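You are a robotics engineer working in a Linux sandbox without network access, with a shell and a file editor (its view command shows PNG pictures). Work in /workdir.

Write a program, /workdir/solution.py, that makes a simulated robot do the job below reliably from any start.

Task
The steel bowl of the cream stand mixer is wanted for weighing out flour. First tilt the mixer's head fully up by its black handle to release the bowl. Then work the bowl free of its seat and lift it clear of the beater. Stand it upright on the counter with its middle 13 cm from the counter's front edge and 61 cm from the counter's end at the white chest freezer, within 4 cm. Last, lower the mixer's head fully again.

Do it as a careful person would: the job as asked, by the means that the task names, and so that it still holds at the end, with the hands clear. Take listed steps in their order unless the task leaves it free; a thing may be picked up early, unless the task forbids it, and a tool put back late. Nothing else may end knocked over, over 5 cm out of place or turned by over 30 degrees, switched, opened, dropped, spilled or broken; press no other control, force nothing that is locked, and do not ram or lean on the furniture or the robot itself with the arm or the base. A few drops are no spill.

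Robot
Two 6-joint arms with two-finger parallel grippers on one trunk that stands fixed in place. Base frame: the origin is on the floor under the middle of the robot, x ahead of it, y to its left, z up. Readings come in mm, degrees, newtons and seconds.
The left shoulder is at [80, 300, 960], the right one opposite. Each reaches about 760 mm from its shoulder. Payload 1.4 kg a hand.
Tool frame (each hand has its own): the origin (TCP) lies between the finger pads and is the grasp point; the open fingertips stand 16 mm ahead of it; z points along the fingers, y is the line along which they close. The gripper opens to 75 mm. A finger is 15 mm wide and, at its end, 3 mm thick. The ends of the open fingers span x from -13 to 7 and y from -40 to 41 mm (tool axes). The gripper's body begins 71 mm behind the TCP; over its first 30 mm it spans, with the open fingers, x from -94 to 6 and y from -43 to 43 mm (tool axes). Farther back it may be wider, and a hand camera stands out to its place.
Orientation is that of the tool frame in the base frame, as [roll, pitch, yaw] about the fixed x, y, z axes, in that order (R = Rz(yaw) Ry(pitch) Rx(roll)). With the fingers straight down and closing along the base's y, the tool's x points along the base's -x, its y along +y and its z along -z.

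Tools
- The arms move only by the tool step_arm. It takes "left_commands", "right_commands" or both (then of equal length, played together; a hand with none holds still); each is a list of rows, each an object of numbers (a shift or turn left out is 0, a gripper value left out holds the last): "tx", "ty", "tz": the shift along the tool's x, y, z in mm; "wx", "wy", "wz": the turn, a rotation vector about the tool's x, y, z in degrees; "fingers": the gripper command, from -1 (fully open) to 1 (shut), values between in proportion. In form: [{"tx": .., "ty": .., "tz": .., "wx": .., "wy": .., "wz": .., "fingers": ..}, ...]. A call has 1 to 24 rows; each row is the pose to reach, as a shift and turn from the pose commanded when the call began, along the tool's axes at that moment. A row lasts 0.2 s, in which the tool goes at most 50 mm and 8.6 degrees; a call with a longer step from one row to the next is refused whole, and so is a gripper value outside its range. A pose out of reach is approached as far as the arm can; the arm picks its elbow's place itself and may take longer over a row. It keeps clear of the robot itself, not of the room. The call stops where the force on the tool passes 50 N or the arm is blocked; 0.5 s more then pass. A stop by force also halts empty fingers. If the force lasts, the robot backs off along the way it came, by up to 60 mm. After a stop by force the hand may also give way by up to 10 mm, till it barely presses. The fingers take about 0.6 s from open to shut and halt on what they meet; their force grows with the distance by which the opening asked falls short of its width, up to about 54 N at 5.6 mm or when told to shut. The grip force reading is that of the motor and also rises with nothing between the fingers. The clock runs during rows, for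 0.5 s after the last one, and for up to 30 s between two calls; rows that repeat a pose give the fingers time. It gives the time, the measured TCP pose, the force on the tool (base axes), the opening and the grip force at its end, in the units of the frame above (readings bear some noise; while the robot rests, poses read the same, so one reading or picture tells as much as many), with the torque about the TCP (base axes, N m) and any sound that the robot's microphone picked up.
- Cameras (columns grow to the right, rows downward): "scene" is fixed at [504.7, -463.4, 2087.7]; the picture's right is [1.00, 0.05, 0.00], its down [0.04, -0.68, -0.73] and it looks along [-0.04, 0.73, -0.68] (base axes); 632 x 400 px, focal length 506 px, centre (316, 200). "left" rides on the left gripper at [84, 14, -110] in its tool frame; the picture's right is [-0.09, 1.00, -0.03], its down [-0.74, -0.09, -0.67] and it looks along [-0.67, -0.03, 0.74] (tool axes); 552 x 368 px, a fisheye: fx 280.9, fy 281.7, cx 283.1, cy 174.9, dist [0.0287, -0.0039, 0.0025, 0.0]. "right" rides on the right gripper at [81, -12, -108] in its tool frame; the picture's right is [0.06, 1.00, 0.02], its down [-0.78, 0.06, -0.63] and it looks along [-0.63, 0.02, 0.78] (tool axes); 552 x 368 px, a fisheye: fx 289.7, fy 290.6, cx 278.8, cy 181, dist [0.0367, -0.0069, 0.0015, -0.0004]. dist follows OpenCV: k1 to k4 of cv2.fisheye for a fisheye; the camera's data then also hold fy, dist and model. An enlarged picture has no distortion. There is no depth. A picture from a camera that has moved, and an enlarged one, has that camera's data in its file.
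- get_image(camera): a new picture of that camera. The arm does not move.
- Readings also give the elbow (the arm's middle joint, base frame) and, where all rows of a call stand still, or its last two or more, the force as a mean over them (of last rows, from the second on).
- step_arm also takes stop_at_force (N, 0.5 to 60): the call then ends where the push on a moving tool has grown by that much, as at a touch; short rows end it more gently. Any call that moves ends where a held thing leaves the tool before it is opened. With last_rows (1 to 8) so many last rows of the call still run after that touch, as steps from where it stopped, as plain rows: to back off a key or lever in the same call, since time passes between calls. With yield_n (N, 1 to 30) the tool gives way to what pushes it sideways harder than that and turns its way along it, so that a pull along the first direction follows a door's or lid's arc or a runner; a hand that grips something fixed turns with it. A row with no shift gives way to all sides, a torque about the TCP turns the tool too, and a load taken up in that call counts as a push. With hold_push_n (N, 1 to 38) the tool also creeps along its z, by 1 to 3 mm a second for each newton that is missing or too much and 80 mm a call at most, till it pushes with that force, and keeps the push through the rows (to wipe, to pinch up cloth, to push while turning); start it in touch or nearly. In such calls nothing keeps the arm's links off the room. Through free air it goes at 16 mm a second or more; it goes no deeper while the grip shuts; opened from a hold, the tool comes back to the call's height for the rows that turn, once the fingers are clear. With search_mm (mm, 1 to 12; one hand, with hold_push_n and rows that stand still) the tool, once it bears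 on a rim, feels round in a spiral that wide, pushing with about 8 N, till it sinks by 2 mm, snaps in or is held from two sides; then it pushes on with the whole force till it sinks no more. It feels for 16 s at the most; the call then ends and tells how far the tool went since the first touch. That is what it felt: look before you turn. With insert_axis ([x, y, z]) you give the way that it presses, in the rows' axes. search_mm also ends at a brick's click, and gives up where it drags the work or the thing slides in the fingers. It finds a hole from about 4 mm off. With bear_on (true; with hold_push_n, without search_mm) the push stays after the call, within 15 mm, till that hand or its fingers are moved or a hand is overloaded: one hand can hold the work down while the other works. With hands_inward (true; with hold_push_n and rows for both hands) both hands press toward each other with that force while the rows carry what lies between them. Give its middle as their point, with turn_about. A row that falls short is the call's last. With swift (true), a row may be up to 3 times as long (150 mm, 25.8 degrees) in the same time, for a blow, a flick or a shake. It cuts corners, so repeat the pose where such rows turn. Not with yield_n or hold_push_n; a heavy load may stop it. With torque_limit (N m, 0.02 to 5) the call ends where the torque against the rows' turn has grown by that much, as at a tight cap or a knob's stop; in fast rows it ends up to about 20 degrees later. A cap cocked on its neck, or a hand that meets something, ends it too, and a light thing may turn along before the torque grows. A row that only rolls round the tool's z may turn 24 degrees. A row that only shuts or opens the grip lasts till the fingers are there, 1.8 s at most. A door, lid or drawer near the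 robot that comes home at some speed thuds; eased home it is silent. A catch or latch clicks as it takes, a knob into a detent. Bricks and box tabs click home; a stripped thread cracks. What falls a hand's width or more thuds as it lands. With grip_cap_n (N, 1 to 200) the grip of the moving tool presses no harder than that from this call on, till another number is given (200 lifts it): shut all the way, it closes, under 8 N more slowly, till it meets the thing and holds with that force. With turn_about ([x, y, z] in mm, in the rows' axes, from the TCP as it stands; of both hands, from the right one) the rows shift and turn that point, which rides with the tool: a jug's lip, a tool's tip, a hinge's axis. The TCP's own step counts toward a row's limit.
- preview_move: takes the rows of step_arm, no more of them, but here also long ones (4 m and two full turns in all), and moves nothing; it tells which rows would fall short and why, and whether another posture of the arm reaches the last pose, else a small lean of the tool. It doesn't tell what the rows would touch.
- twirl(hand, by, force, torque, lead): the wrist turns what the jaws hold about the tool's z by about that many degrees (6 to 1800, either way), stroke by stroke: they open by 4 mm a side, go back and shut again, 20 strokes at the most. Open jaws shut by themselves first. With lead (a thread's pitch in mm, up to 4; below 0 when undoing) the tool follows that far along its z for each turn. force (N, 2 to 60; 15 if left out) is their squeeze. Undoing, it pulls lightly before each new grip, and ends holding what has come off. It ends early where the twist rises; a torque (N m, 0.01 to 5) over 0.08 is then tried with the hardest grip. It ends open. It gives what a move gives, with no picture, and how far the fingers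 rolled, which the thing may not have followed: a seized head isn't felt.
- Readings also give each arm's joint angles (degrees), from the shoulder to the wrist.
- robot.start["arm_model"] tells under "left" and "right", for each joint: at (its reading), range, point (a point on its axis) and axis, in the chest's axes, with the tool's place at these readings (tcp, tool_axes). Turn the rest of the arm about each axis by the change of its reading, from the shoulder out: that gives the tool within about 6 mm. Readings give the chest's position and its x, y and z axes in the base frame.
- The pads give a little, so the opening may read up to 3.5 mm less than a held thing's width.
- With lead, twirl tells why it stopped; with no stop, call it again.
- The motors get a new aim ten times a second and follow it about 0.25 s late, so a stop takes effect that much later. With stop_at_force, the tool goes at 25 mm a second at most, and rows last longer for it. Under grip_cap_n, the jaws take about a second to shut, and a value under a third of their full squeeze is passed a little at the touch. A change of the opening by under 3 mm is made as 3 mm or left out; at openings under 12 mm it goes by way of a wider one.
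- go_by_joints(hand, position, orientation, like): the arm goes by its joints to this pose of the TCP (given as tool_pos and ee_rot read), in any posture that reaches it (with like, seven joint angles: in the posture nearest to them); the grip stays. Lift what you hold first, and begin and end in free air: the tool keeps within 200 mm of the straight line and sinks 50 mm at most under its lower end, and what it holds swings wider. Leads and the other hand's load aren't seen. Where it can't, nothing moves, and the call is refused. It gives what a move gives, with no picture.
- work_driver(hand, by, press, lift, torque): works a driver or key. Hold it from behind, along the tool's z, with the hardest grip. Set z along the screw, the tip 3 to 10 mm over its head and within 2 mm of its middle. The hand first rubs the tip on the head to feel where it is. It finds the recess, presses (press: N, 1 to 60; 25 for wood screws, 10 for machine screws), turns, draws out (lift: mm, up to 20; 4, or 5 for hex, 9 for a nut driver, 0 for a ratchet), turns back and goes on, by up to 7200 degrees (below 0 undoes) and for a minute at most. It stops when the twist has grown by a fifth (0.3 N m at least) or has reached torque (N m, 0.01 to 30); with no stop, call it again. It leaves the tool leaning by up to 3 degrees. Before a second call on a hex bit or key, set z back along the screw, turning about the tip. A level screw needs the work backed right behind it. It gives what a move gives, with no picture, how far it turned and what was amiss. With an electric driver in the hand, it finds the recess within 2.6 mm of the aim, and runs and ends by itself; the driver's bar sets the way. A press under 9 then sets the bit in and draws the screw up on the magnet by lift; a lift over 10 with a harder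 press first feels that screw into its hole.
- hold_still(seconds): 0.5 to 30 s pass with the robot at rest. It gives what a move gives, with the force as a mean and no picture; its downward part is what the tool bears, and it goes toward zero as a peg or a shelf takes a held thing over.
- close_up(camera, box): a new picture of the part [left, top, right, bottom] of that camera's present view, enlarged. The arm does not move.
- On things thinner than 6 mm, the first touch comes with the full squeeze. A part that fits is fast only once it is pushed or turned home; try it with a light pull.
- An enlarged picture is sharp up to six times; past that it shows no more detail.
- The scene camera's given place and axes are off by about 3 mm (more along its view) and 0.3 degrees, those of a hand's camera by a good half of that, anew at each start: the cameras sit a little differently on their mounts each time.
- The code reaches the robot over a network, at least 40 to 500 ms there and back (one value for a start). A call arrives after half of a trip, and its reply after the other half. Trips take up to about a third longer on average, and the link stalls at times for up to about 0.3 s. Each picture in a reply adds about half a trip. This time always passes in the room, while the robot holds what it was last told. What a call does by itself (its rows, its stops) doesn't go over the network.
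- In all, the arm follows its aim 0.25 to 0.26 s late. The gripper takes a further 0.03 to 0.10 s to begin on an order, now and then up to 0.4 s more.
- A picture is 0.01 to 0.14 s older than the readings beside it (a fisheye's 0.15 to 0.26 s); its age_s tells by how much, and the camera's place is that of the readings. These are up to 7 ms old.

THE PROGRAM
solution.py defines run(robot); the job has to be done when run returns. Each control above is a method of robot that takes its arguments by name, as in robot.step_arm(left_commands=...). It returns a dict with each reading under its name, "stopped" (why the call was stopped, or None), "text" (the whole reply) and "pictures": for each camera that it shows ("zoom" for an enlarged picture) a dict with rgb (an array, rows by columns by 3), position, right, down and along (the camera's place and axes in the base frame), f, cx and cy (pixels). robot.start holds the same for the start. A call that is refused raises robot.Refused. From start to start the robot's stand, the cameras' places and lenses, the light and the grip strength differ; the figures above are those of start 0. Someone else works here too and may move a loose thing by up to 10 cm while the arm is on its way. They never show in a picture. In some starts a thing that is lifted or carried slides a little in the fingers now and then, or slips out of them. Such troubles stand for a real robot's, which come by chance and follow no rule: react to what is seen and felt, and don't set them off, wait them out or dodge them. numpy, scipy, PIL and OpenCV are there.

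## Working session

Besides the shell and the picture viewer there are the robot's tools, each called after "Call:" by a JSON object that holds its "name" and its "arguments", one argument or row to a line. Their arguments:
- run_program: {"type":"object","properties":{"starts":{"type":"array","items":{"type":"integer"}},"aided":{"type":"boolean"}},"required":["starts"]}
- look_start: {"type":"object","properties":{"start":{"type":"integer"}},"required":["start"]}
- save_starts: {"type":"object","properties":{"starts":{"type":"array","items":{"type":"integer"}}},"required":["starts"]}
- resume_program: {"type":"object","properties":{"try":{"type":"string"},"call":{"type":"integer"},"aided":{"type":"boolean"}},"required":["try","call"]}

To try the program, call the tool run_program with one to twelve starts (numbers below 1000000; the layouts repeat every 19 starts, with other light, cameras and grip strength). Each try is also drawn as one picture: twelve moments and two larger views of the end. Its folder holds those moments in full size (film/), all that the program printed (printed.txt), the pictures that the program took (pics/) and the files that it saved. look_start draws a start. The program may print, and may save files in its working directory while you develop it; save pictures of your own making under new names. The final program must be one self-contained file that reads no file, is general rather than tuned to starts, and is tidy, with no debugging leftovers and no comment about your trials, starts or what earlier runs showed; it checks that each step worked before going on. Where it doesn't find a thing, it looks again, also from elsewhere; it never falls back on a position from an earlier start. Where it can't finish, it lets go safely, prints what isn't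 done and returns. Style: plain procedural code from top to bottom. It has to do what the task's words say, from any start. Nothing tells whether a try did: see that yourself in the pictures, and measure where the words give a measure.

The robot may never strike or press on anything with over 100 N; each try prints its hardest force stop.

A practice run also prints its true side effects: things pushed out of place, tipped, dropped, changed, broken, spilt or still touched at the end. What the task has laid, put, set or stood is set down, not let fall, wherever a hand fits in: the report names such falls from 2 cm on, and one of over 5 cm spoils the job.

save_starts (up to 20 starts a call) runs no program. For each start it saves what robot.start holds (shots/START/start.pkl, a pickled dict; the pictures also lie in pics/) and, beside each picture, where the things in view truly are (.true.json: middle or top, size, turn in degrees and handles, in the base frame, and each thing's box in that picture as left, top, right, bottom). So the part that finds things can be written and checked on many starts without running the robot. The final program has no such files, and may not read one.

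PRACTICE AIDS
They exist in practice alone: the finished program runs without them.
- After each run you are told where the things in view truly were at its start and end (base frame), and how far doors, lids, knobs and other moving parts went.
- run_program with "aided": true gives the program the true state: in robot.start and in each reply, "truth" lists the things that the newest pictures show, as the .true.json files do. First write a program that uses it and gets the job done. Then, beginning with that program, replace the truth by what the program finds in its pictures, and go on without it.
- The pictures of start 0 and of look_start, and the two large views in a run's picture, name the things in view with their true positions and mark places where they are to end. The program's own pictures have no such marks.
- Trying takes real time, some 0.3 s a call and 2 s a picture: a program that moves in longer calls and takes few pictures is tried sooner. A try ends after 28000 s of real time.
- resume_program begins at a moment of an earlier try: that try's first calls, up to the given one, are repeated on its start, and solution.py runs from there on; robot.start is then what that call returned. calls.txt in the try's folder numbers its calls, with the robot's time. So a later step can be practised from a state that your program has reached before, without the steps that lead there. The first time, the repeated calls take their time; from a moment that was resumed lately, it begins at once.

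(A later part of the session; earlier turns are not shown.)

Call:
{"name": "run_program", "arguments": {
  "starts": [110,111,112,113,114,115,116,117,118]
}}

```text
start 110: the program ran to its end; ended at 197 s after 116 calls; force stops 0; side effects: none; picture: runs/028_start110/film.png
truly, at the start (base frame, mm): stand mixer head middle [550.0, 657.0, 1173.0], turned to -0.0 degrees (shut 0.0, open 50.0); mixer bowl middle [482.0, 552.0, 1002.0], turned -45.0 degrees; pantry counter top [712.0, 159.0, 887.0], turned -46.0 degrees; flour drawer middle [398.0, 553.0, 751.0], slid to 77.9 (shut 0.0, open 407.0); stand mixer beater middle [492.0, 601.0, 1018.0], turned to 0.0 degrees (shut 0.0, open 180.0); blender speed dial middle [672.0, 469.0, 972.0], turned to 0.0 degrees (shut 0.0, open 120.0)
truly, at the end (base frame, mm): stand mixer head middle [550.0, 657.0, 1173.0], turned to -0.0 degrees (shut 0.0, open 50.0); mixer bowl middle [621.0, 289.0, 962.0], turned -61.0 degrees; stand mixer beater middle [492.0, 601.0, 1018.0], turned to 0.0 degrees (shut 0.0, open 180.0); flour drawer middle [398.0, 553.0, 751.0], slid to 77.9 (shut 0.0, open 407.0); stand mixer middle [542.0, 650.0, 999.0], turned -46.0 degrees
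truly, parts that move: stand mixer head turns from 0 (shut) to 50 (open) degrees: -0 at the start, -0 to 50 on the way, -0 at the end; flour drawer slides from 0 (shut) to 407 (open) mm: 77.9 at the start, 77.9 to 77.9 on the way, 77.9 at the end; stand mixer beater turns from 0 (shut) to 180 (open) degrees: 0 at the start, 0 to 0 on the way, 0 at the end; blender speed dial turns from 0 (shut) to 120 (open) degrees: 0 at the start, 0 to 0 on the way, 0 at the end; blender drive turns from 0 (shut) to 180 (open) degrees: -0 at the start, -0 to -0 on the way, -0 at the end; stand mixer speed dial turns from 0 (shut) to 120 (open) degrees: 0 at the start, 0 to 0 on the way, 0 at the end; first twine drawer slides from 0 (shut) to 407 (open) mm: 0 at the start, 0 to 0 on the way, 0 at the end; tomato seed drawer slides from 0 (shut) to 139 (open) mm: 26.5 at the start, 26.5 to 26.5 on the way, 26.5 at the end
Done: the head is down and the bowl stands 4 mm from its measured place.

start 111: the program ran to its end; ended at 217 s after 120 calls; force stops 0; side effects: none; picture: runs/028_start111/film.png
truly, at the start (base frame, mm): stand mixer head middle [606.0, -544.0, 1175.0], turned to -0.0 degrees (shut 0.0, open 50.0); mixer bowl middle [508.0, -492.0, 1005.0], turned -131.0 degrees; flour drawer middle [550.0, -451.0, 753.0], slid to 0.0 (shut 0.0, open 407.0); stand mixer beater middle [546.0, -490.0, 1020.0], turned to 0.0 degrees (shut 0.0, open 180.0); blender speed dial middle [426.0, -677.0, 974.0], turned to 0.0 degrees (shut 0.0, open 120.0); stand mixer middle [598.0, -537.0, 1001.0], turned -132.0 degrees
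truly, at the end (base frame, mm): stand mixer head middle [606.0, -544.0, 1175.0], turned to -0.0 degrees (shut 0.0, open 50.0); mixer bowl middle [251.0, -637.0, 964.0], turned -143.0 degrees; stand mixer beater middle [546.0, -490.0, 1020.0], turned to 0.0 degrees (shut 0.0, open 180.0)
truly, parts that move: stand mixer head turns from 0 (shut) to 50 (open) degrees: -0 at the start, -0 to 50 on the way, -0 at the end; flour drawer slides from 0 (shut) to 407 (open) mm: 0 at the start, 0 to 0 on the way, 0 at the end; stand mixer beater turns from 0 (shut) to 180 (open) degrees: 0 at the start, 0 to 0 on the way, 0 at the end; blender speed dial turns from 0 (shut) to 120 (open) degrees: 0 at the start, 0 to 0 on the way, 0 at the end; stand mixer speed dial turns from 0 (shut) to 120 (open) degrees: 0 at the start, 0 to 0 on the way, 0 at the end; blender drive turns from 0 (shut) to 180 (open) degrees: -0 at the start, -0 to -0 on the way, -0 at the end; first twine drawer slides from 0 (shut) to 407 (open) mm: 0 at the start, 0 to 0 on the way, 0 at the end; dill seed drawer slides from 0 (shut) to 139 (open) mm: 27.5 at the start, 27.5 to 27.5 on the way, 27.5 at the end
Done: the head is down and the bowl stands 2 mm from its measured place.

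start 112: the program ran to its end; ended at 259 s after 124 calls; force stops 0; side effects: none; picture: runs/028_start112/film.png
truly, at the start (base frame, mm): stand mixer head middle [624.0, 493.0, 1169.0], turned to -0.0 degrees (shut 0.0, open 50.0); mixer bowl middle [553.0, 393.0, 999.0], turned -46.0 degrees; pantry counter top [790.0, -4.0, 884.0], turned -45.0 degrees; flour drawer middle [500.0, 415.0, 748.0], slid to 39.8 (shut 0.0, open 407.0); stand mixer beater middle [567.0, 436.0, 1015.0], turned to 0.0 degrees (shut 0.0, open 180.0); stand mixer middle [616.0, 485.0, 996.0], turned -45.0 degrees
truly, at the end (base frame, mm): stand mixer head middle [624.0, 493.0, 1169.0], turned to -0.0 degrees (shut 0.0, open 50.0); mixer bowl middle [684.0, 136.0, 959.0], turned -66.0 degrees; pantry counter top [790.0, -4.0, 884.0], turned -45.0 degrees; stand mixer beater middle [567.0, 436.0, 1015.0], turned to 0.0 degrees (shut 0.0, open 180.0); flour drawer middle [500.0, 415.0, 748.0], slid to 39.8 (shut 0.0, open 407.0); stand mixer middle [617.0, 485.0, 996.0], turned -45.0 degrees
truly, parts that move: stand mixer head turns from 0 (shut) to 50 (open) degrees: -0 at the start, -0 to 50 on the way, -0 at the end; flour drawer slides from 0 (shut) to 407 (open) mm: 39.8 at the start, 39.8 to 39.8 on the way, 39.8 at the end; stand mixer beater turns from 0 (shut) to 180 (open) degrees: 0 at the start, 0 to 0 on the way, 0 at the end; stand mixer speed dial turns from 0 (shut) to 120 (open) degrees: 0 at the start, 0 to 0 on the way, 0 at the end; blender speed dial turns from 0 (shut) to 120 (open) degrees: 0 at the start, 0 to 0 on the way, 0 at the end; blender drive turns from 0 (shut) to 180 (open) degrees: -0 at the start, -0 to -0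 on the way, -0 at the end; first twine drawer slides from 0 (shut) to 407 (open) mm: 0 at the start, 0 to 0 on the way, 0 at the end; dill seed drawer slides from 0 (shut) to 139 (open) mm: 25.2 at the start, 25.2 to 25.2 on the way, 25.2 at the end
Done: the head is down and the bowl stands 10 mm from its measured place.

start 113: the program ran to its end; ended at 244 s after 118 calls; force stops 0; side effects: none; picture: runs/028_start113/film.png
truly, at the start (base frame, mm): stand mixer head middle [653.0, -118.0, 1162.0], turned to -0.0 degrees (shut 0.0, open 50.0); mixer bowl middle [548.0, -131.0, 992.0], turned -93.0 degrees; pantry counter top [372.0, -560.0, 877.0], turned -96.0 degrees; blender speed dial middle [585.0, -332.0, 961.0], turned to 0.0 degrees (shut 0.0, open 120.0); sponge middle [593.0, -555.0, 893.0]; first twine drawer middle [491.0, -589.0, 716.0], slid to 0.0 (shut 0.0, open 407.0)
truly, at the end (base frame, mm): stand mixer head middle [653.0, -118.0, 1162.0], turned to -0.0 degrees (shut 0.0, open 50.0); mixer bowl middle [417.0, -396.0, 952.0], turned -103.0 degrees; pantry counter top [372.0, -560.0, 877.0], turned -96.0 degrees; blender speed dial middle [585.0, -332.0, 961.0], turned to 0.0 degrees (shut 0.0, open 120.0); sponge middle [593.0, -555.0, 893.0]
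truly, parts that move: stand mixer head turns from 0 (shut) to 50 (open) degrees: -0 at the start, -0 to 50 on the way, -0 at the end; blender speed dial turns from 0 (shut) to 120 (open) degrees: 0 at the start, 0 to 0 on the way, 0 at the end; first twine drawer slides from 0 (shut) to 407 (open) mm: 0 at the start, 0 to 0 on the way, 0 at the end; stand mixer beater turns from 0 (shut) to 180 (open) degrees: 0 at the start, 0 to 0.1 on the way, 0.1 at the end; zinnia seed drawer slides from 0 (shut) to 139 (open) mm: 27.3 at the start, 27.3 to 27.3 on the way, 27.3 at the end; dill seed drawer slides from 0 (shut) to 139 (open) mm: 0 at the start, 0 to 0 on the way, 0 at the end; stand mixer speed dial turns from 0 (shut) to 120 (open) degrees: 0 at the start, 0 to 0 on the way, 0 at the end; carrot seed drawer slides from 0 (shut) to 139 (open) mm: 0 at the start, 0 to 0 on the way, 0 at the end
Done: the head is down and the bowl stands 2 mm from its measured place.

start 114: the program ran to its end; ended at 212 s after 116 calls; force stops 0; side effects: none; picture: runs/028_start114/film.png
truly, at the start (base frame, mm): stand mixer head middle [607.0, 562.0, 1168.0], turned to -0.0 degrees (shut 0.0, open 50.0); mixer bowl middle [538.0, 478.0, 998.0], turned -50.0 degrees; pantry counter top [751.0, 58.0, 882.0], turned -48.0 degrees; flour drawer middle [509.0, 515.0, 746.0], slid to 0.0 (shut 0.0, open 407.0); stand mixer beater middle [547.0, 507.0, 1014.0], turned to 0.0 degrees (shut 0.0, open 180.0); blender speed dial middle [722.0, 369.0, 967.0], turned to 0.0 degrees (shut 0.0, open 120.0); stand mixer middle [599.0, 554.0, 994.0], turned -48.0 degrees
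truly, at the end (base frame, mm): stand mixer head middle [607.0, 562.0, 1168.0], turned to -0.0 degrees (shut 0.0, open 50.0); mixer bowl middle [675.0, 199.0, 957.0], turned -45.0 degrees; pantry counter top [751.0, 58.0, 882.0], turned -48.0 degrees; stand mixer beater middle [547.0, 507.0, 1014.0], turned to 0.0 degrees (shut 0.0, open 180.0); flour drawer middle [509.0, 515.0, 746.0], slid to 0.0 (shut 0.0, open 407.0)
truly, parts that move: stand mixer head turns from 0 (shut) to 50 (open) degrees: -0 at the start, -0 to 50 on the way, -0 at the end; flour drawer slides from 0 (shut) to 407 (open) mm: 0 at the start, 0 to 0 on the way, 0 at the end; stand mixer beater turns from 0 (shut) to 180 (open) degrees: 0 at the start, 0 to 0 on the way, 0 at the end; blender speed dial turns from 0 (shut) to 120 (open) degrees: 0 at the start, 0 to 0 on the way, 0 at the end; stand mixer speed dial turns from 0 (shut) to 120 (open) degrees: 0 at the start, 0 to 0 on the way, 0 at the end; blender drive turns from 0 (shut) to 180 (open) degrees: -0 at the start, -0 to -0 on the way, -0 at the end; first twine drawer slides from 0 (shut) to 407 (open) mm: 0 at the start, 0 to 0 on the way, 0 at the end; dill seed drawer slides from 0 (shut) to 139 (open) mm: 0 at the start, 0 to 0 on the way, 0 at the end
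Done: the head is down and the bowl stands 7 mm from its measured place.

start 115: the program ran to its end; ended at 235 s after 120 calls; force stops 0; side effects: none; picture: runs/028_start115/film.png
truly, at the start (base frame, mm): stand mixer head middle [641.0, 176.0, 1165.0], turned to -0.0 degrees (shut 0.0, open 50.0); mixer bowl middle [514.0, 154.0, 995.0], turned -93.0 degrees; first twine drawer middle [536.0, -310.0, 719.0], slid to 0.0 (shut 0.0, open 407.0); sponge middle [604.0, -309.0, 896.0]; flour drawer middle [537.0, 206.0, 743.0], slid to 0.0 (shut 0.0, open 407.0); stand mixer beater middle [560.0, 175.0, 1011.0], turned to 0.0 degrees (shut 0.0, open 180.0); second twine drawer middle [536.0, -310.0, 537.0], slid to 0.0 (shut 0.0, open 407.0); stand mixer middle [630.0, 175.0, 991.0], turned -90.0 degrees
truly, at the end (base frame, mm): stand mixer head middle [641.0, 176.0, 1165.0], turned to -0.0 degrees (shut 0.0, open 50.0); mixer bowl middle [439.0, -127.0, 955.0], turned -112.0 degrees; pantry counter top [414.0, -296.0, 880.0], turned -90.0 degrees; stand mixer beater middle [560.0, 175.0, 1011.0], turned to 0.0 degrees (shut 0.0, open 180.0); sponge middle [604.0, -309.0, 896.0]
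truly, parts that move: stand mixer head turns from 0 (shut) to 50 (open) degrees: -0 at the start, -0 to 50 on the way, -0 at the end; first twine drawer slides from 0 (shut) to 407 (open) mm: 0 at the start, 0 to 0 on the way, 0 at the end; flour drawer slides from 0 (shut) to 407 (open) mm: 0 at the start, 0 to 0 on the way, 0 at the end; stand mixer beater turns from 0 (shut) to 180 (open) degrees: 0 at the start, 0 to 0 on the way, 0 at the end; second twine drawer slides from 0 (shut) to 407 (open) mm: 0 at the start, 0 to 0 on the way, 0 at the end; blender speed dial turns from 0 (shut) to 120 (open) degrees: 0 at the start, 0 to 0 on the way, 0 at the end; stand mixer speed dial turns from 0 (shut) to 120 (open) degrees: 0 at the start, 0 to 0 on the way, 0 at the end; blender drive turns from 0 (shut) to 180 (open) degrees: -0 at the start, -0 to -0 on the way, -0 at the end
Done: the head is down and the bowl stands 4 mm from its measured place.

start 116: the program ran to its end; ended at 241 s after 116 calls; force stops 0; side effects: none; picture: runs/028_start116/film.png
truly, at the start (base frame, mm): stand mixer head middle [669.0, 386.0, 1161.0], turned to -0.0 degrees (shut 0.0, open 50.0); mixer bowl middle [603.0, 296.0, 991.0], turned -53.0 degrees; pantry counter top [781.0, -125.0, 875.0], turned -52.0 degrees; flour drawer middle [568.0, 347.0, 739.0], slid to 0.0 (shut 0.0, open 407.0); stand mixer beater middle [606.0, 336.0, 1007.0], turned to 0.0 degrees (shut 0.0, open 180.0); stand mixer middle [661.0, 380.0, 987.0], turned -52.0 degrees
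truly, at the end (base frame, mm): stand mixer head middle [669.0, 386.0, 1161.0], turned to -0.0 degrees (shut 0.0, open 50.0); mixer bowl middle [707.0, 25.0, 950.0], turned -90.0 degrees; pantry counter top [781.0, -125.0, 875.0], turned -52.0 degrees; stand mixer beater middle [606.0, 336.0, 1007.0], turned to 0.1 degrees (shut 0.0, open 180.0)
truly, parts that move: stand mixer head turns from 0 (shut) to 50 (open) degrees: -0 at the start, -0 to 50 on the way, -0 at the end; flour drawer slides from 0 (shut) to 407 (open) mm: 0 at the start, 0 to 0 on the way, 0 at the end; stand mixer beater turns from 0 (shut) to 180 (open) degrees: 0 at the start, 0 to 0.1 on the way, 0.1 at the end; blender speed dial turns from 0 (shut) to 120 (open) degrees: 0 at the start, 0 to 0 on the way, 0 at the end; stand mixer speed dial turns from 0 (shut) to 120 (open) degrees: 0 at the start, 0 to 0 on the way, 0 at the end; blender drive turns from 0 (shut) to 180 (open) degrees: -0 at the start, -0 to -0 on the way, -0 at the end; first twine drawer slides from 0 (shut) to 407 (open) mm: 0 at the start, 0 to 0 on the way, 0 at the end
Done: the head is down and the bowl stands 8 mm from its measured place.

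start 117: the program ran to its end; ended at 247 s after 129 calls; force stops 0; side effects: none; picture: runs/028_start117/film.png
truly, at the start (base frame, mm): stand mixer head middle [683.0, -241.0, 1169.0], turned to -0.0 degrees (shut 0.0, open 50.0); mixer bowl middle [560.0, -259.0, 999.0], turned -97.0 degrees; pantry counter top [421.0, -695.0, 884.0], turned -94.0 degrees; flour drawer middle [581.0, -203.0, 747.0], slid to 0.0 (shut 0.0, open 407.0); stand mixer beater middle [602.0, -236.0, 1015.0], turned to 0.0 degrees (shut 0.0, open 180.0); blender speed dial middle [624.0, -458.0, 968.0], turned to 0.0 degrees (shut 0.0, open 120.0); chest freezer lid middle [692.0, 560.0, 825.0], turned to -0.0 degrees (shut 0.0, open 80.0); stand mixer middle [672.0, -241.0, 995.0], turned -94.0 degrees; blender middle [717.0, -464.0, 958.0], turned -94.0 degrees
truly, at the end (base frame, mm): stand mixer head middle [683.0, -241.0, 1169.0], turned to -0.0 degrees (shut 0.0, open 50.0); mixer bowl middle [466.0, -526.0, 959.0], turned -107.0 degrees; pantry counter top [421.0, -695.0, 884.0], turned -94.0 degrees; blender speed dial middle [624.0, -458.0, 968.0], turned to 0.0 degrees (shut 0.0, open 120.0)
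truly, parts that move: stand mixer head turns from 0 (shut) to 50 (open) degrees: -0 at the start, -0 to 50 on the way, -0 at the end; flour drawer slides from 0 (shut) to 407 (open) mm: 0 at the start, 0 to 0 on the way, 0 at the end; stand mixer beater turns from 0 (shut) to 180 (open) degrees: 0 at the start, 0 to 0 on the way, 0 at the end; blender speed dial turns from 0 (shut) to 120 (open) degrees: 0 at the start, 0 to 0 on the way, 0 at the end; chest freezer lid turns from 0 (shut) to 80 (open) degrees: -0 at the start, -0 to -0 on the way, -0 at the end; blender drive turns from 0 (shut) to 180 (open) degrees: -0 at the start, -0 to -0 on the way, -0 at the end; stand mixer speed dial turns from 0 (shut) to 120 (open) degrees: 0 at the start, 0 to 0 on the way, 0 at the end; first twine drawer slides from 0 (shut) to 407 (open) mm: 0 at the start, 0 to 0 on the way, 0 at the end
Done: the head is down and the bowl stands 3 mm from its measured place.

start 118: the program ran to its end; ended at 253 s after 119 calls; force stops 0; side effects: none; picture: runs/028_start118/film.png
truly, at the start (base frame, mm): stand mixer head middle [610.0, 562.0, 1174.0], turned to -0.0 degrees (shut 0.0, open 50.0); mixer bowl middle [548.0, 453.0, 1004.0], turned -43.0 degrees; pantry counter top [806.0, 76.0, 889.0], turned -42.0 degrees; flour drawer middle [478.0, 462.0, 753.0], slid to 58.5 (shut 0.0, open 407.0); stand mixer beater middle [556.0, 501.0, 1020.0], turned to 0.0 degrees (shut 0.0, open 180.0); stand mixer middle [603.0, 554.0, 1001.0], turned -42.0 degrees
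truly, at the end (base frame, mm): stand mixer head middle [610.0, 562.0, 1174.0], turned to -0.0 degrees (shut 0.0, open 50.0); mixer bowl middle [700.0, 208.0, 964.0], turned -70.0 degrees; stand mixer beater middle [556.0, 501.0, 1020.0], turned to 0.0 degrees (shut 0.0, open 180.0); flour drawer middle [478.0, 462.0, 753.0], slid to 58.5 (shut 0.0, open 407.0)
truly, parts that move: stand mixer head turns from 0 (shut) to 50 (open) degrees: -0 at the start, -0 to 50 on the way, -0 at the end; flour drawer slides from 0 (shut) to 407 (open) mm: 58.5 at the start, 58.5 to 58.5 on the way, 58.5 at the end; stand mixer beater turns from 0 (shut) to 180 (open) degrees: 0 at the start, 0 to 0 on the way, 0 at the end; blender speed dial turns from 0 (shut) to 120 (open) degrees: 0 at the start, 0 to 0 on the way, 0 at the end; stand mixer speed dial turns from 0 (shut) to 120 (open) degrees: 0 at the start, 0 to 0 on the way, 0 at the end; blender drive turns from 0 (shut) to 180 (open) degrees: -0 at the start, -0 to -0 on the way, -0 at the end; first twine drawer slides from 0 (shut) to 407 (open) mm: 0 at the start, 0 to 0 on the way, 0 at the end
Done: the head is down and the bowl stands 2 mm from its measured place.
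```

```bash
cd /workdir; cmp solution.py dev/ck/v8/solution_final.txt && echo same; cd dev; python miss.py 028 110:621,289,962 111:251,-637,964 112:684,136,959 113:417,-396,952 114:675,199,957 115:439,-127,955 116:707,25,950 117:466,-526,959 118:700,208,964; cat miss.py
```

```text
same
110 layout 15 miss 20 height 75 ..gZ.....Zg.g....g.........................ZZZ...g..........Zg..Zg.Zg....Z...Z.Zg.g..g........................Z...ZZ
111 layout 16 miss 12 height 75 ..gZ.....Zg..g..g.........................ZZZ...g..........Zg..Zg..Zg.....Z....Z.Zg.g..g..........................Z...ZZ
112 layout 17 miss 17 height 75 ..gZgg....g..Zg.g..g........................ZZZ...g..ZZZ..g.........Zg..Zg....Zg....Z..Z.Zg.g..g......................Z...ZZ
113 layout 18 miss 13 height 75 ..gZ.....Zg.g..g.......................ZZZ..g...........Zg..Zg..Zg.....Z....Z.Zg.g..g..........................Z....ZZ
114 layout 0 miss 15 height 75 ..gZgg...g..Zg.g..g......................ZZZ...g..........Zg..Zg....Zg....Z...Z.Zg.g..g.......................Z...ZZ
115 layout 1 miss 13 height 76 ..gZgg....g...Zg..g.g........................ZZZ...g...........Zg..Zg..Zg....Z...Z.Zg.g..g........................Z...ZZ
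116 layout 2 miss 8 height 75 ..gZgg....g...Zg..g.g.......................ZZZ..g.........Zg..Zg....Zg....Z...Z.Zg.g..g......................Z...ZZ
117 layout 3 miss 6 height 76 ..gZgg....g......Zg.g....g..........................ZZZ...g..........Zg..Zg.Zg.....Z....Z.Zg.g..g..........................Z...ZZ
118 layout 4 miss 13 height 75 ..gZgg....g...Zg.g..g.......................ZZZ...g..........Zg..Zg..Zg....Z...Z.Zg..g..g........................Z...ZZ
"""python miss.py run start:x,y,z ..."""
from vis import *
for a in sys.argv[2:]:
    s,p=a.split(':'); s=int(s); p=np.array(eval(p),float); o,yaw=kin.layout(s); M=shift(o)@turn(z=yaw)
    l=apply(inverse(M),p); c=open(f'/workdir/runs/{sys.argv[1]}_start{s}/calls.txt').read()
    print(s,'layout',s%19,'miss %.0f'%length(l[:2]-(300,-180)),'height %.0f'%l[2],''.join({'step_arm':'.','close_up':'Z','get_image':'g'}[w] for w in c.split() if w in('step_arm','close_up','get_image')))
```

Call:
{"name": "run_program", "arguments": {
  "starts": [119,120,121,122,123,124,125,126,127,128]
}}

```text
start 119: the program ran to its end; ended at 240 s after 117 calls; force stops 0; side effects: none; picture: runs/029_start119/film.png
truly, at the start (base frame, mm): stand mixer head middle [653.0, 156.0, 1163.0], turned to -0.0 degrees (shut 0.0, open 50.0); mixer bowl middle [544.0, 143.0, 993.0], turned -94.0 degrees; pantry counter top [418.0, -312.0, 878.0], turned -91.0 degrees; flour drawer middle [507.0, 189.0, 742.0], slid to 42.7 (shut 0.0, open 407.0); first twine drawer middle [540.0, -328.0, 717.0], slid to 0.0 (shut 0.0, open 407.0); stand mixer beater middle [573.0, 157.0, 1009.0], turned to 0.0 degrees (shut 0.0, open 180.0); blender speed dial middle [608.0, -64.0, 962.0], turned to 0.0 degrees (shut 0.0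, open 120.0); beeswax candle middle [380.0, -275.0, 522.0], turned -91.0 degrees; beeswax candle middle [380.0, -175.0, 522.0], turned -91.0 degrees; beeswax candle middle [376.0, -377.0, 522.0], turned -91.0 degrees; sponge middle [677.0, -339.0, 894.0]; second twine drawer middle [480.0, -327.0, 535.0], slid to 59.7 (shut 0.0, open 407.0); stand mixer middle [643.0, 156.0, 990.0], turned -91.0 degrees; beeswax candle middle [375.0, -477.0, 522.0], turned -91.0 degrees; blender middle [700.0, -64.0, 953.0], turned -91.0 degrees
truly, at the end (base frame, mm): stand mixer head middle [653.0, 156.0, 1163.0], turned to -0.0 degrees (shut 0.0, open 50.0); mixer bowl middle [458.0, -147.0, 953.0], turned -90.0 degrees; pantry counter top [418.0, -312.0, 878.0], turned -91.0 degrees
truly, parts that move: stand mixer head turns from 0 (shut) to 50 (open) degrees: -0 at the start, -0 to 50 on the way, -0 at the end; flour drawer slides from 0 (shut) to 407 (open) mm: 42.7 at the start, 42.7 to 42.7 on the way, 42.7 at the end; first twine drawer slides from 0 (shut) to 407 (open) mm: 0 at the start, 0 to 0 on the way, 0 at the end; stand mixer beater turns from 0 (shut) to 180 (open) degrees: 0 at the start, 0 to 0.1 on the way, 0 at the end; blender speed dial turns from 0 (shut) to 120 (open) degrees: 0 at the start, 0 to 0 on the way, 0 at the end; second twine drawer slides from 0 (shut) to 407 (open) mm: 59.7 at the start, 59.7 to 59.7 on the way, 59.7 at the end; stand mixer speed dial turns from 0 (shut) to 120 (open) degrees: 0 at the start, 0 to 0 on the way, 0 at the end; blender drive turns from 0 (shut) to 180 (open) degrees: -0 at the start, -0 to -0 on the way, -0 at the end
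Done: the head is down and the bowl stands 2 mm from its measured place.

start 120: the program ran to its end; ended at 208 s after 113 calls; force stops 0; side effects: none; picture: runs/029_start120/film.png
truly, at the start (base frame, mm): stand mixer head middle [654.0, 121.0, 1164.0], turned to -0.0 degrees (shut 0.0, open 50.0); mixer bowl middle [546.0, 96.0, 994.0], turned -95.0 degrees; pantry counter top [398.0, -336.0, 879.0], turned -93.0 degrees; stand mixer beater middle [573.0, 125.0, 1010.0], turned to 0.0 degrees (shut 0.0, open 180.0); flour drawer middle [472.0, 162.0, 743.0], slid to 80.6 (shut 0.0, open 407.0); stand mixer middle [643.0, 121.0, 991.0], turned -93.0 degrees; sponge middle [586.0, -267.0, 895.0]; first twine drawer middle [519.0, -358.0, 718.0], slid to 0.0 (shut 0.0, open 407.0)
truly, at the end (base frame, mm): stand mixer head middle [654.0, 121.0, 1164.0], turned to -0.0 degrees (shut 0.0, open 50.0); mixer bowl middle [446.0, -182.0, 954.0], turned -91.0 degrees; sponge middle [586.0, -267.0, 895.0]; first twine drawer middle [519.0, -358.0, 718.0], slid to 0.0 (shut 0.0, open 407.0)
truly, parts that move: stand mixer head turns from 0 (shut) to 50 (open) degrees: -0 at the start, -0 to 50 on the way, -0 at the end; stand mixer beater turns from 0 (shut) to 180 (open) degrees: 0 at the start, 0 to 0 on the way, 0 at the end; flour drawer slides from 0 (shut) to 407 (open) mm: 80.6 at the start, 80.6 to 80.6 on the way, 80.6 at the end; first twine drawer slides from 0 (shut) to 407 (open) mm: 0 at the start, 0 to 0 on the way, 0 at the end; blender speed dial turns from 0 (shut) to 120 (open) degrees: 0 at the start, 0 to 0 on the way, 0 at the end; stand mixer speed dial turns from 0 (shut) to 120 (open) degrees: 0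 at the start, 0 to 0 on the way, 0 at the end; blender drive turns from 0 (shut) to 180 (open) degrees: -0 at the start, -0 to -0 on the way, -0 at the end; dill seed drawer slides from 0 (shut) to 139 (open) mm: 0 at the start, 0 to 0 on the way, 0 at the end
Done: the head is down and the bowl stands 7 mm from its measured place.

start 121: the program ran to its end; ended at 215 s after 121 calls; force stops 0; side effects: none; picture: runs/029_start121/film.png
truly, at the start (base frame, mm): stand mixer head middle [659.0, 439.0, 1175.0], turned to -0.0 degrees (shut 0.0, open 50.0); mixer bowl middle [535.0, 425.0, 1005.0], turned -95.0 degrees; pantry counter top [419.0, -26.0, 889.0], turned -91.0 degrees; stand mixer beater middle [578.0, 441.0, 1020.0], turned to 0.0 degrees (shut 0.0, open 180.0); floor cloth middle [499.0, -529.0, 890.0], its own corners [[347.0, -367.0, 890.0], [339.0, -669.0, 890.0], [642.0, -684.0, 890.0], [651.0, -382.0, 892.0]], 100% lying open; blender speed dial middle [611.0, 220.0, 974.0], turned to 0.0 degrees (shut 0.0, open 120.0); sponge middle [599.0, 44.0, 905.0]; blender middle [704.0, 218.0, 964.0], turned -91.0 degrees; flour drawer middle [556.0, 473.0, 753.0], slid to 0.0 (shut 0.0, open 407.0); blender jug middle [703.0, 193.0, 1142.0], turned -91.0 degrees; stand mixer middle [648.0, 439.0, 1001.0], turned -91.0 degrees; grocery drawer middle [535.0, -560.0, 753.0], slid to 0.0 (shut 0.0, open 407.0)
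truly, at the end (base frame, mm): stand mixer head middle [659.0, 439.0, 1175.0], turned to -0.0 degrees (shut 0.0, open 50.0); mixer bowl middle [451.0, 136.0, 964.0], turned -100.0 degrees; pantry counter top [419.0, -26.0, 889.0], turned -91.0 degrees; floor cloth middle [499.0, -529.0, 890.0], its own corners [[347.0, -367.0, 890.0], [339.0, -669.0, 890.0], [642.0, -684.0, 890.0], [651.0, -382.0, 892.0]], 100% lying open; stand mixer beater middle [578.0, 441.0, 1020.0], turned to 0.0 degrees (shut 0.0, open 180.0); grocery drawer middle [535.0, -560.0, 753.0], slid to 0.0 (shut 0.0, open 407.0); flour drawer middle [556.0, 473.0, 753.0], slid to 0.0 (shut 0.0, open 407.0)
truly, parts that move: stand mixer head turns from 0 (shut) to 50 (open) degrees: -0 at the start, -0 to 50 on the way, -0 at the end; stand mixer beater turns from 0 (shut) to 180 (open) degrees: 0 at the start, 0 to 0 on the way, 0 at the end; blender speed dial turns from 0 (shut) to 120 (open) degrees: 0 at the start, 0 to 0 on the way, 0 at the end; flour drawer slides from 0 (shut) to 407 (open) mm: 0 at the start, 0 to 0 on the way, 0 at the end; grocery drawer slides from 0 (shut) to 407 (open) mm: 0 at the start, 0 to 0 on the way, 0 at the end; blender drive turns from 0 (shut) to 180 (open) degrees: -0 at the start, -0 to -0 on the way, -0 at the end; stand mixer speed dial turns from 0 (shut) to 120 (open) degrees: 0 at the start, 0 to 0 on the way, 0 at the end; first twine drawer slides from 0 (shut) to 407 (open) mm: 0 at the start, 0 to 0 on the way, 0 at the end
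Done: the head is down and the bowl stands 2 mm from its measured place.

start 122: the program ran to its end; ended at 216 s after 122 calls; force stops 0; side effects: none; picture: runs/029_start122/film.png
truly, at the start (base frame, mm): stand mixer head middle [662.0, 137.0, 1163.0], turned to -0.0 degrees (shut 0.0, open 50.0); mixer bowl middle [559.0, 102.0, 993.0], turned -88.0 degrees; pantry counter top [489.0, -357.0, 877.0], turned -83.0 degrees; flour drawer middle [555.0, 156.0, 741.0], slid to 0.0 (shut 0.0, open 407.0); stand mixer beater middle [582.0, 127.0, 1009.0], turned to 0.0 degrees (shut 0.0, open 180.0); first twine drawer middle [612.0, -358.0, 717.0], slid to 0.0 (shut 0.0, open 407.0); sponge middle [670.0, -274.0, 894.0]; blender speed dial middle [645.0, -87.0, 962.0], turned to 0.0 degrees (shut 0.0, open 120.0); stand mixer middle [651.0, 136.0, 989.0], turned -83.0 degrees; lid middle [488.0, 61.0, 522.0], turned -71.0 degrees
truly, at the end (base frame, mm): stand mixer head middle [662.0, 137.0, 1163.0], turned to -0.0 degrees (shut 0.0, open 50.0); mixer bowl middle [506.0, -184.0, 952.0], turned -102.0 degrees; pantry counter top [489.0, -357.0, 877.0], turned -83.0 degrees
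truly, parts that move: stand mixer head turns from 0 (shut) to 50 (open) degrees: -0 at the start, -0 to 50 on the way, -0 at the end; flour drawer slides from 0 (shut) to 407 (open) mm: 0 at the start, 0 to 0 on the way, 0 at the end; stand mixer beater turns from 0 (shut) to 180 (open) degrees: 0 at the start, 0 to 0 on the way, 0 at the end; first twine drawer slides from 0 (shut) to 407 (open) mm: 0 at the start, 0 to 0 on the way, 0 at the end; blender speed dial turns from 0 (shut) to 120 (open) degrees: 0 at the start, 0 to 0 on the way, 0 at the end; stand mixer speed dial turns from 0 (shut) to 120 (open) degrees: 0 at the start, 0 to 0 on the way, 0 at the end; blender drive turns from 0 (shut) to 180 (open) degrees: -0 at the start, -0 to -0 on the way, -0 at the end
Done: the head is down and the bowl stands 8 mm from its measured place.

start 123: the program ran to its end; ended at 252 s after 115 calls; force stops 0; side effects: none; picture: runs/029_start123/film.png
truly, at the start (base frame, mm): stand mixer head middle [637.0, 102.0, 1156.0], turned to -0.0 degrees (shut 0.0, open 50.0); mixer bowl middle [534.0, 72.0, 986.0], turned -85.0 degrees; flour drawer middle [532.0, 129.0, 734.0], slid to 0.0 (shut 0.0, open 407.0); stand mixer beater middle [557.0, 98.0, 1001.0], turned to 0.0 degrees (shut 0.0, open 180.0); first twine drawer middle [548.0, -388.0, 710.0], slid to 0.0 (shut 0.0, open 407.0); sponge middle [644.0, -339.0, 886.0]; stand mixer middle [626.0, 101.0, 982.0], turned -88.0 degrees; blender speed dial middle [603.0, -120.0, 955.0], turned to 0.0 degrees (shut 0.0, open 120.0); blender middle [695.0, -116.0, 945.0], turned -88.0 degrees; second twine drawer middle [548.0, -388.0, 528.0], slid to 0.0 (shut 0.0, open 407.0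)
truly, at the end (base frame, mm): stand mixer head middle [637.0, 102.0, 1156.0], turned to -0.0 degrees (shut 0.0, open 50.0); mixer bowl middle [455.0, -213.0, 945.0], turned -99.0 degrees; pantry counter top [426.0, -377.0, 870.0], turned -88.0 degrees
truly, parts that move: stand mixer head turns from 0 (shut) to 50 (open) degrees: -0 at the start, -0 to 50 on the way, -0 at the end; flour drawer slides from 0 (shut) to 407 (open) mm: 0 at the start, 0 to 0 on the way, 0 at the end; stand mixer beater turns from 0 (shut) to 180 (open) degrees: 0 at the start, 0 to 0 on the way, 0 at the end; first twine drawer slides from 0 (shut) to 407 (open) mm: 0 at the start, 0 to 0 on the way, 0 at the end; blender speed dial turns from 0 (shut) to 120 (open) degrees: 0 at the start, 0 to 0 on the way, 0 at the end; second twine drawer slides from 0 (shut) to 407 (open) mm: 0 at the start, 0 to 0 on the way, 0 at the end; blender drive turns from 0 (shut) to 180 (open) degrees: -0 at the start, -0 to -0 on the way, -0 at the end; stand mixer speed dial turns from 0 (shut) to 120 (open) degrees: 0 at the start, 0 to 0 on the way, 0 at the end
Done: the head is down and the bowl stands 6 mm from its measured place.

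start 124: the program ran to its end; ended at 223 s after 119 calls; force stops 0; side effects: none; picture: runs/029_start124/film.png
truly, at the start (base frame, mm): stand mixer head middle [633.0, -518.0, 1174.0], turned to -0.0 degrees (shut 0.0, open 50.0); mixer bowl middle [538.0, -463.0, 1004.0], turned -135.0 degrees; flour drawer middle [519.0, -371.0, 752.0], slid to 79.9 (shut 0.0, open 407.0); stand mixer beater middle [573.0, -464.0, 1020.0], turned to 0.0 degrees (shut 0.0, open 180.0); blender speed dial middle [452.0, -651.0, 973.0], turned to 0.0 degrees (shut 0.0, open 120.0); stand mixer middle [625.0, -511.0, 1000.0], turned -132.0 degrees
truly, at the end (base frame, mm): stand mixer head middle [633.0, -518.0, 1174.0], turned to -0.0 degrees (shut 0.0, open 50.0); mixer bowl middle [266.0, -603.0, 963.0], turned -142.0 degrees; pantry counter top [145.0, -709.0, 888.0], turned -132.0 degrees; stand mixer beater middle [573.0, -464.0, 1020.0], turned to 0.0 degrees (shut 0.0, open 180.0); blender speed dial middle [452.0, -651.0, 973.0], turned to 0.0 degrees (shut 0.0, open 120.0); flour drawer middle [519.0, -371.0, 752.0], slid to 79.9 (shut 0.0, open 407.0)
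truly, parts that move: stand mixer head turns from 0 (shut) to 50 (open) degrees: -0 at the start, -0 to 50 on the way, -0 at the end; flour drawer slides from 0 (shut) to 407 (open) mm: 79.9 at the start, 79.9 to 79.9 on the way, 79.9 at the end; stand mixer beater turns from 0 (shut) to 180 (open) degrees: 0 at the start, 0 to 0 on the way, 0 at the end; blender speed dial turns from 0 (shut) to 120 (open) degrees: 0 at the start, 0 to 0 on the way, 0 at the end; blender drive turns from 0 (shut) to 180 (open) degrees: -0 at the start, -0 to -0 on the way, -0 at the end; stand mixer speed dial turns from 0 (shut) to 120 (open) degrees: 0 at the start, 0 to 0 on the way, 0 at the end; tomato seed drawer slides from 0 (shut) to 139 (open) mm: 25.8 at the start, 25.8 to 25.8 on the way, 25.8 at the end; carrot seed drawer slides from 0 (shut) to 139 (open) mm: 0 at the start, 0 to 0 on the way, 0 at the end
Done: the head is down and the bowl stands 15 mm from its measured place.

start 125: the program ran to its end; ended at 209 s after 115 calls; force stops 0; side effects: none; picture: runs/029_start125/film.png
truly, at the start (base frame, mm): stand mixer head middle [619.0, -511.0, 1175.0], turned to -0.0 degrees (shut 0.0, open 50.0); mixer bowl middle [504.0, -451.0, 1005.0], turned -134.0 degrees; flour drawer middle [563.0, -418.0, 753.0], slid to 0.0 (shut 0.0, open 407.0); stand mixer beater middle [559.0, -457.0, 1020.0], turned to 0.0 degrees (shut 0.0, open 180.0); blender speed dial middle [440.0, -646.0, 974.0], turned to 0.0 degrees (shut 0.0, open 120.0)
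truly, at the end (base frame, mm): stand mixer head middle [619.0, -511.0, 1175.0], turned to -0.0 degrees (shut 0.0, open 50.0); mixer bowl middle [266.0, -599.0, 964.0], turned -138.0 degrees; stand mixer beater middle [559.0, -457.0, 1020.0], turned to 0.0 degrees (shut 0.0, open 180.0); blender speed dial middle [440.0, -646.0, 974.0], turned to 0.0 degrees (shut 0.0, open 120.0); flour drawer middle [563.0, -418.0, 753.0], slid to 0.0 (shut 0.0, open 407.0); stand mixer middle [611.0, -504.0, 1001.0], turned -132.0 degrees
truly, parts that move: stand mixer head turns from 0 (shut) to 50 (open) degrees: -0 at the start, -0 to 50 on the way, -0 at the end; flour drawer slides from 0 (shut) to 407 (open) mm: 0 at the start, 0 to 0 on the way, 0 at the end; stand mixer beater turns from 0 (shut) to 180 (open) degrees: 0 at the start, 0 to 0 on the way, 0 at the end; blender speed dial turns from 0 (shut) to 120 (open) degrees: 0 at the start, 0 to 0 on the way, 0 at the end; stand mixer speed dial turns from 0 (shut) to 120 (open) degrees: 0 at the start, 0 to 0 on the way, 0 at the end; first twine drawer slides from 0 (shut) to 407 (open) mm: 0 at the start, 0 to 0 on the way, 0 at the end; carrot seed drawer slides from 0 (shut) to 139 (open) mm: 0 at the start, 0 to 0 on the way, 0 at the end; dill seed drawer slides from 0 (shut) to 139 (open) mm: 0 at the start, 0 to 0 on the way, 0 at the end
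Done: the head is down and the bowl stands 7 mm from its measured place.

start 126: the program ran to its end; ended at 201 s after 117 calls; force stops 0; side effects: none; picture: runs/029_start126/film.png
truly, at the start (base frame, mm): stand mixer head middle [627.0, 180.0, 1163.0], turned to -0.0 degrees (shut 0.0, open 50.0); mixer bowl middle [520.0, 164.0, 992.0], turned -91.0 degrees; pantry counter top [387.0, -285.0, 877.0], turned -91.0 degrees; stand mixer beater middle [546.0, 181.0, 1008.0], turned to 0.0 degrees (shut 0.0, open 180.0); flour drawer middle [496.0, 214.0, 741.0], slid to 28.1 (shut 0.0, open 407.0); stand mixer middle [616.0, 180.0, 989.0], turned -91.0 degrees; sponge middle [574.0, -260.0, 893.0]; floor cloth middle [467.0, -788.0, 878.0], its own corners [[315.0, -626.0, 878.0], [306.0, -929.0, 878.0], [610.0, -943.0, 878.0], [618.0, -641.0, 880.0]], 100% lying open; blender speed dial middle [579.0, -39.0, 962.0], turned to 0.0 degrees (shut 0.0, open 120.0); first twine drawer middle [508.0, -303.0, 716.0], slid to 0.0 (shut 0.0, open 407.0)
truly, at the end (base frame, mm): stand mixer head middle [627.0, 180.0, 1163.0], turned to -0.0 degrees (shut 0.0, open 50.0); mixer bowl middle [428.0, -124.0, 952.0], turned -91.0 degrees; pantry counter top [387.0, -285.0, 877.0], turned -91.0 degrees; floor cloth middle [467.0, -788.0, 878.0], its own corners [[315.0, -626.0, 878.0], [306.0, -929.0, 878.0], [610.0, -943.0, 878.0], [618.0, -641.0, 880.0]], 100% lying open; stand mixer beater middle [546.0, 181.0, 1008.0], turned to 0.0 degrees (shut 0.0, open 180.0); first twine drawer middle [508.0, -303.0, 716.0], slid to 0.0 (shut 0.0, open 407.0)
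truly, parts that move: stand mixer head turns from 0 (shut) to 50 (open) degrees: -0 at the start, -0 to 50 on the way, -0 at the end; stand mixer beater turns from 0 (shut) to 180 (open) degrees: 0 at the start, 0 to 0 on the way, 0 at the end; flour drawer slides from 0 (shut) to 407 (open) mm: 28.1 at the start, 28.1 to 28.1 on the way, 28.1 at the end; blender speed dial turns from 0 (shut) to 120 (open) degrees: 0 at the start, 0 to 0 on the way, 0 at the end; first twine drawer slides from 0 (shut) to 407 (open) mm: 0 at the start, 0 to 0 on the way, 0 at the end; stand mixer speed dial turns from 0 (shut) to 120 (open) degrees: 0 at the start, 0 to 0 on the way, 0 at the end; dill seed drawer slides from 0 (shut) to 139 (open) mm: 27.2 at the start, 27.2 to 27.2 on the way, 27.2 at the end; carrot seed drawer slides from 0 (shut) to 139 (open) mm: 25.4 at the start, 25.4 to 25.4 on the way, 25.4 at the end
Done: the head is down and the bowl stands 3 mm from its measured place.

start 127: the program ran to its end; ended at 210 s after 115 calls; force stops 0; side effects: none; picture: runs/029_start127/film.png
truly, at the start (base frame, mm): 
truly, at the end (base frame, mm): stand mixer head middle [418.0, 728.0, 1172.0], turned to -0.0 degrees (shut 0.0, open 50.0); mixer bowl middle [488.0, 366.0, 962.0], turned -69.0 degrees; jar lid middle [450.0, 289.0, 690.0], turned -89.0 degrees; jar lid middle [520.0, 220.0, 690.0], turned 37.0 degrees; blender speed dial middle [542.0, 541.0, 971.0], turned to 0.0 degrees (shut 0.0, open 120.0)
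truly, parts that move: stand mixer head turns from 0 (shut) to 50 (open) degrees: -0 at the start, -0 to 50 on the way, -0 at the end; stand mixer beater turns from 0 (shut) to 180 (open) degrees: 0 at the start, 0 to 0 on the way, 0 at the end; blender speed dial turns from 0 (shut) to 120 (open) degrees: 0 at the start, 0 to 0 on the way, 0 at the end; flour drawer slides from 0 (shut) to 407 (open) mm: 37 at the start, 37 to 37 on the way, 37 at the end; blender drive turns from 0 (shut) to 180 (open) degrees: -0 at the start, -0 to -0 on the way, -0 at the end; stand mixer speed dial turns from 0 (shut) to 120 (open) degrees: 0 at the start, 0 to 0 on the way, 0 at the end
Done: the head is down and the bowl stands 1 mm from its measured place.

start 128: the program ran to its end; ended at 218 s after 116 calls; force stops 0; side effects: none; picture: runs/029_start128/film.png
truly, at the start (base frame, mm): stand mixer head middle [370.0, 734.0, 1174.0], turned to -0.0 degrees (shut 0.0, open 50.0); mixer bowl middle [306.0, 645.0, 1004.0], turned -42.0 degrees; pantry counter top [533.0, 236.0, 888.0], turned -46.0 degrees; blender speed dial middle [493.0, 546.0, 973.0], turned to 0.0 degrees (shut 0.0, open 120.0); first twine drawer middle [631.0, 311.0, 728.0], slid to 0.0 (shut 0.0, open 407.0); sponge middle [701.0, 433.0, 904.0]
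truly, at the end (base frame, mm): stand mixer head middle [370.0, 734.0, 1174.0], turned to -0.0 degrees (shut 0.0, open 50.0); mixer bowl middle [449.0, 371.0, 963.0], turned -57.0 degrees; pantry counter top [533.0, 236.0, 888.0], turned -46.0 degrees; empty can middle [331.0, -789.0, 899.0], turned 172.0 degrees; blender speed dial middle [493.0, 546.0, 973.0], turned to 0.0 degrees (shut 0.0, open 120.0)
truly, parts that move: stand mixer head turns from 0 (shut) to 50 (open) degrees: -0 at the start, -0 to 50 on the way, -0 at the end; blender speed dial turns from 0 (shut) to 120 (open) degrees: 0 at the start, 0 to 0 on the way, 0 at the end; first twine drawer slides from 0 (shut) to 407 (open) mm: 0 at the start, 0 to 0 on the way, 0 at the end; stand mixer beater turns from 0 (shut) to 180 (open) degrees: 0 at the start, 0 to 0 on the way, 0 at the end; blender drive turns from 0 (shut) to 180 (open) degrees: -0 at the start, -0 to -0 on the way, -0 at the end; stand mixer speed dial turns from 0 (shut) to 120 (open) degrees: 0 at the start, 0 to 0 on the way, 0 at the end; flour drawer slides from 0 (shut) to 407 (open) mm: 0 at the start, 0 to 0 on the way, 0 at the end
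Done: the head is down and the bowl stands 4 mm from its measured place.
```

```bash
cd /workdir/dev; python miss.py 029 119:458,-147,953 120:446,-182,954 121:451,136,964 122:506,-184,952 123:455,-213,945 124:266,-603,963 125:266,-599,964 126:428,-124,952 127:488,366,962 128:449,371,963; cd ..; cmp solution.py dev/ck/v8/solution_final.txt && echo same; cat runs/029_start1*/printed.txt; grep -n -i -E "open\(|truth|pickle|debug|imwrite|save|trial|start [0-9]" solution.py
```

```text
119 layout 5 miss 6 height 75 ..gZgg...g...Zg.g....g..........................ZZZ...g......Zg.Zg...Zg....Z..Z.Zg.g..g........................Z...ZZ
120 layout 6 miss 13 height 75 ..gZ...Zg..g..g........................ZZZ..g..........Zg..Zg..Zg....Z..Z.Zg.g....g........................Z...ZZ
121 layout 7 miss 12 height 75 ..gZgg.g..g..g..Zg..g.g.......................ZZZ...g.........Zg..Zg..Zg.....Z...Z.Zg.g..g.........................Z...ZZ
122 layout 8 miss 3 height 75 ..gZgg....g...Zg.g..g........................ZZZ..g..........Zg..Zg..Zg....Z..Z.Zg.g...g..........................Z.....ZZ
123 layout 9 miss 8 height 75 ..gZ.....Zg.g..g........................ZZZ..g...........Zg..Zg....Zg....Z..Z.Zg.g..g.......................Z....ZZ
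124 layout 10 miss 24 height 75 ..gZ.....Zg.g...g........................ZZZ...g...........Zg..Zg..Zg.....Z....Z.Zg.g..g.........................Z...ZZ
125 layout 11 miss 14 height 75 ..gZ.....Zg.g..g.......................ZZZ...g..........Zg..Zg..Zg.....Z...Z.Zg.g...g........................Z...ZZ
126 layout 12 miss 8 height 75 ..gZgg...g...Zg.g...g......................ZZZ..g...........Zg..Zg..Zg.....Z..Z.Zg.g..g........................Z...ZZ
127 layout 13 miss 27 height 78 ..gZgg....g..Zg..g.g.......................ZZZ...g........Zg..Zg.Zg.....Z...Z.Zg.g..g........................Z...ZZ
128 layout 14 miss 16 height 75 ..gZgg.....g..g...Zg.g..g......................ZZZ..g.........Zg..Zg.Zg.....Z...Z.Zg.g..g.....................Z...ZZ
same
Done: the head is down and the bowl stands 2 mm from its measured place.
Done: the head is down and the bowl stands 7 mm from its measured place.
Done: the head is down and the bowl stands 2 mm from its measured place.
Done: the head is down and the bowl stands 8 mm from its measured place.
Done: the head is down and the bowl stands 6 mm from its measured place.
Done: the head is down and the bowl stands 15 mm from its measured place.
Done: the head is down and the bowl stands 7 mm from its measured place.
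Done: the head is down and the bowl stands 3 mm from its measured place.
Done: the head is down and the bowl stands 1 mm from its measured place.
Done: the head is down and the bowl stands 4 mm from its measured place.
```

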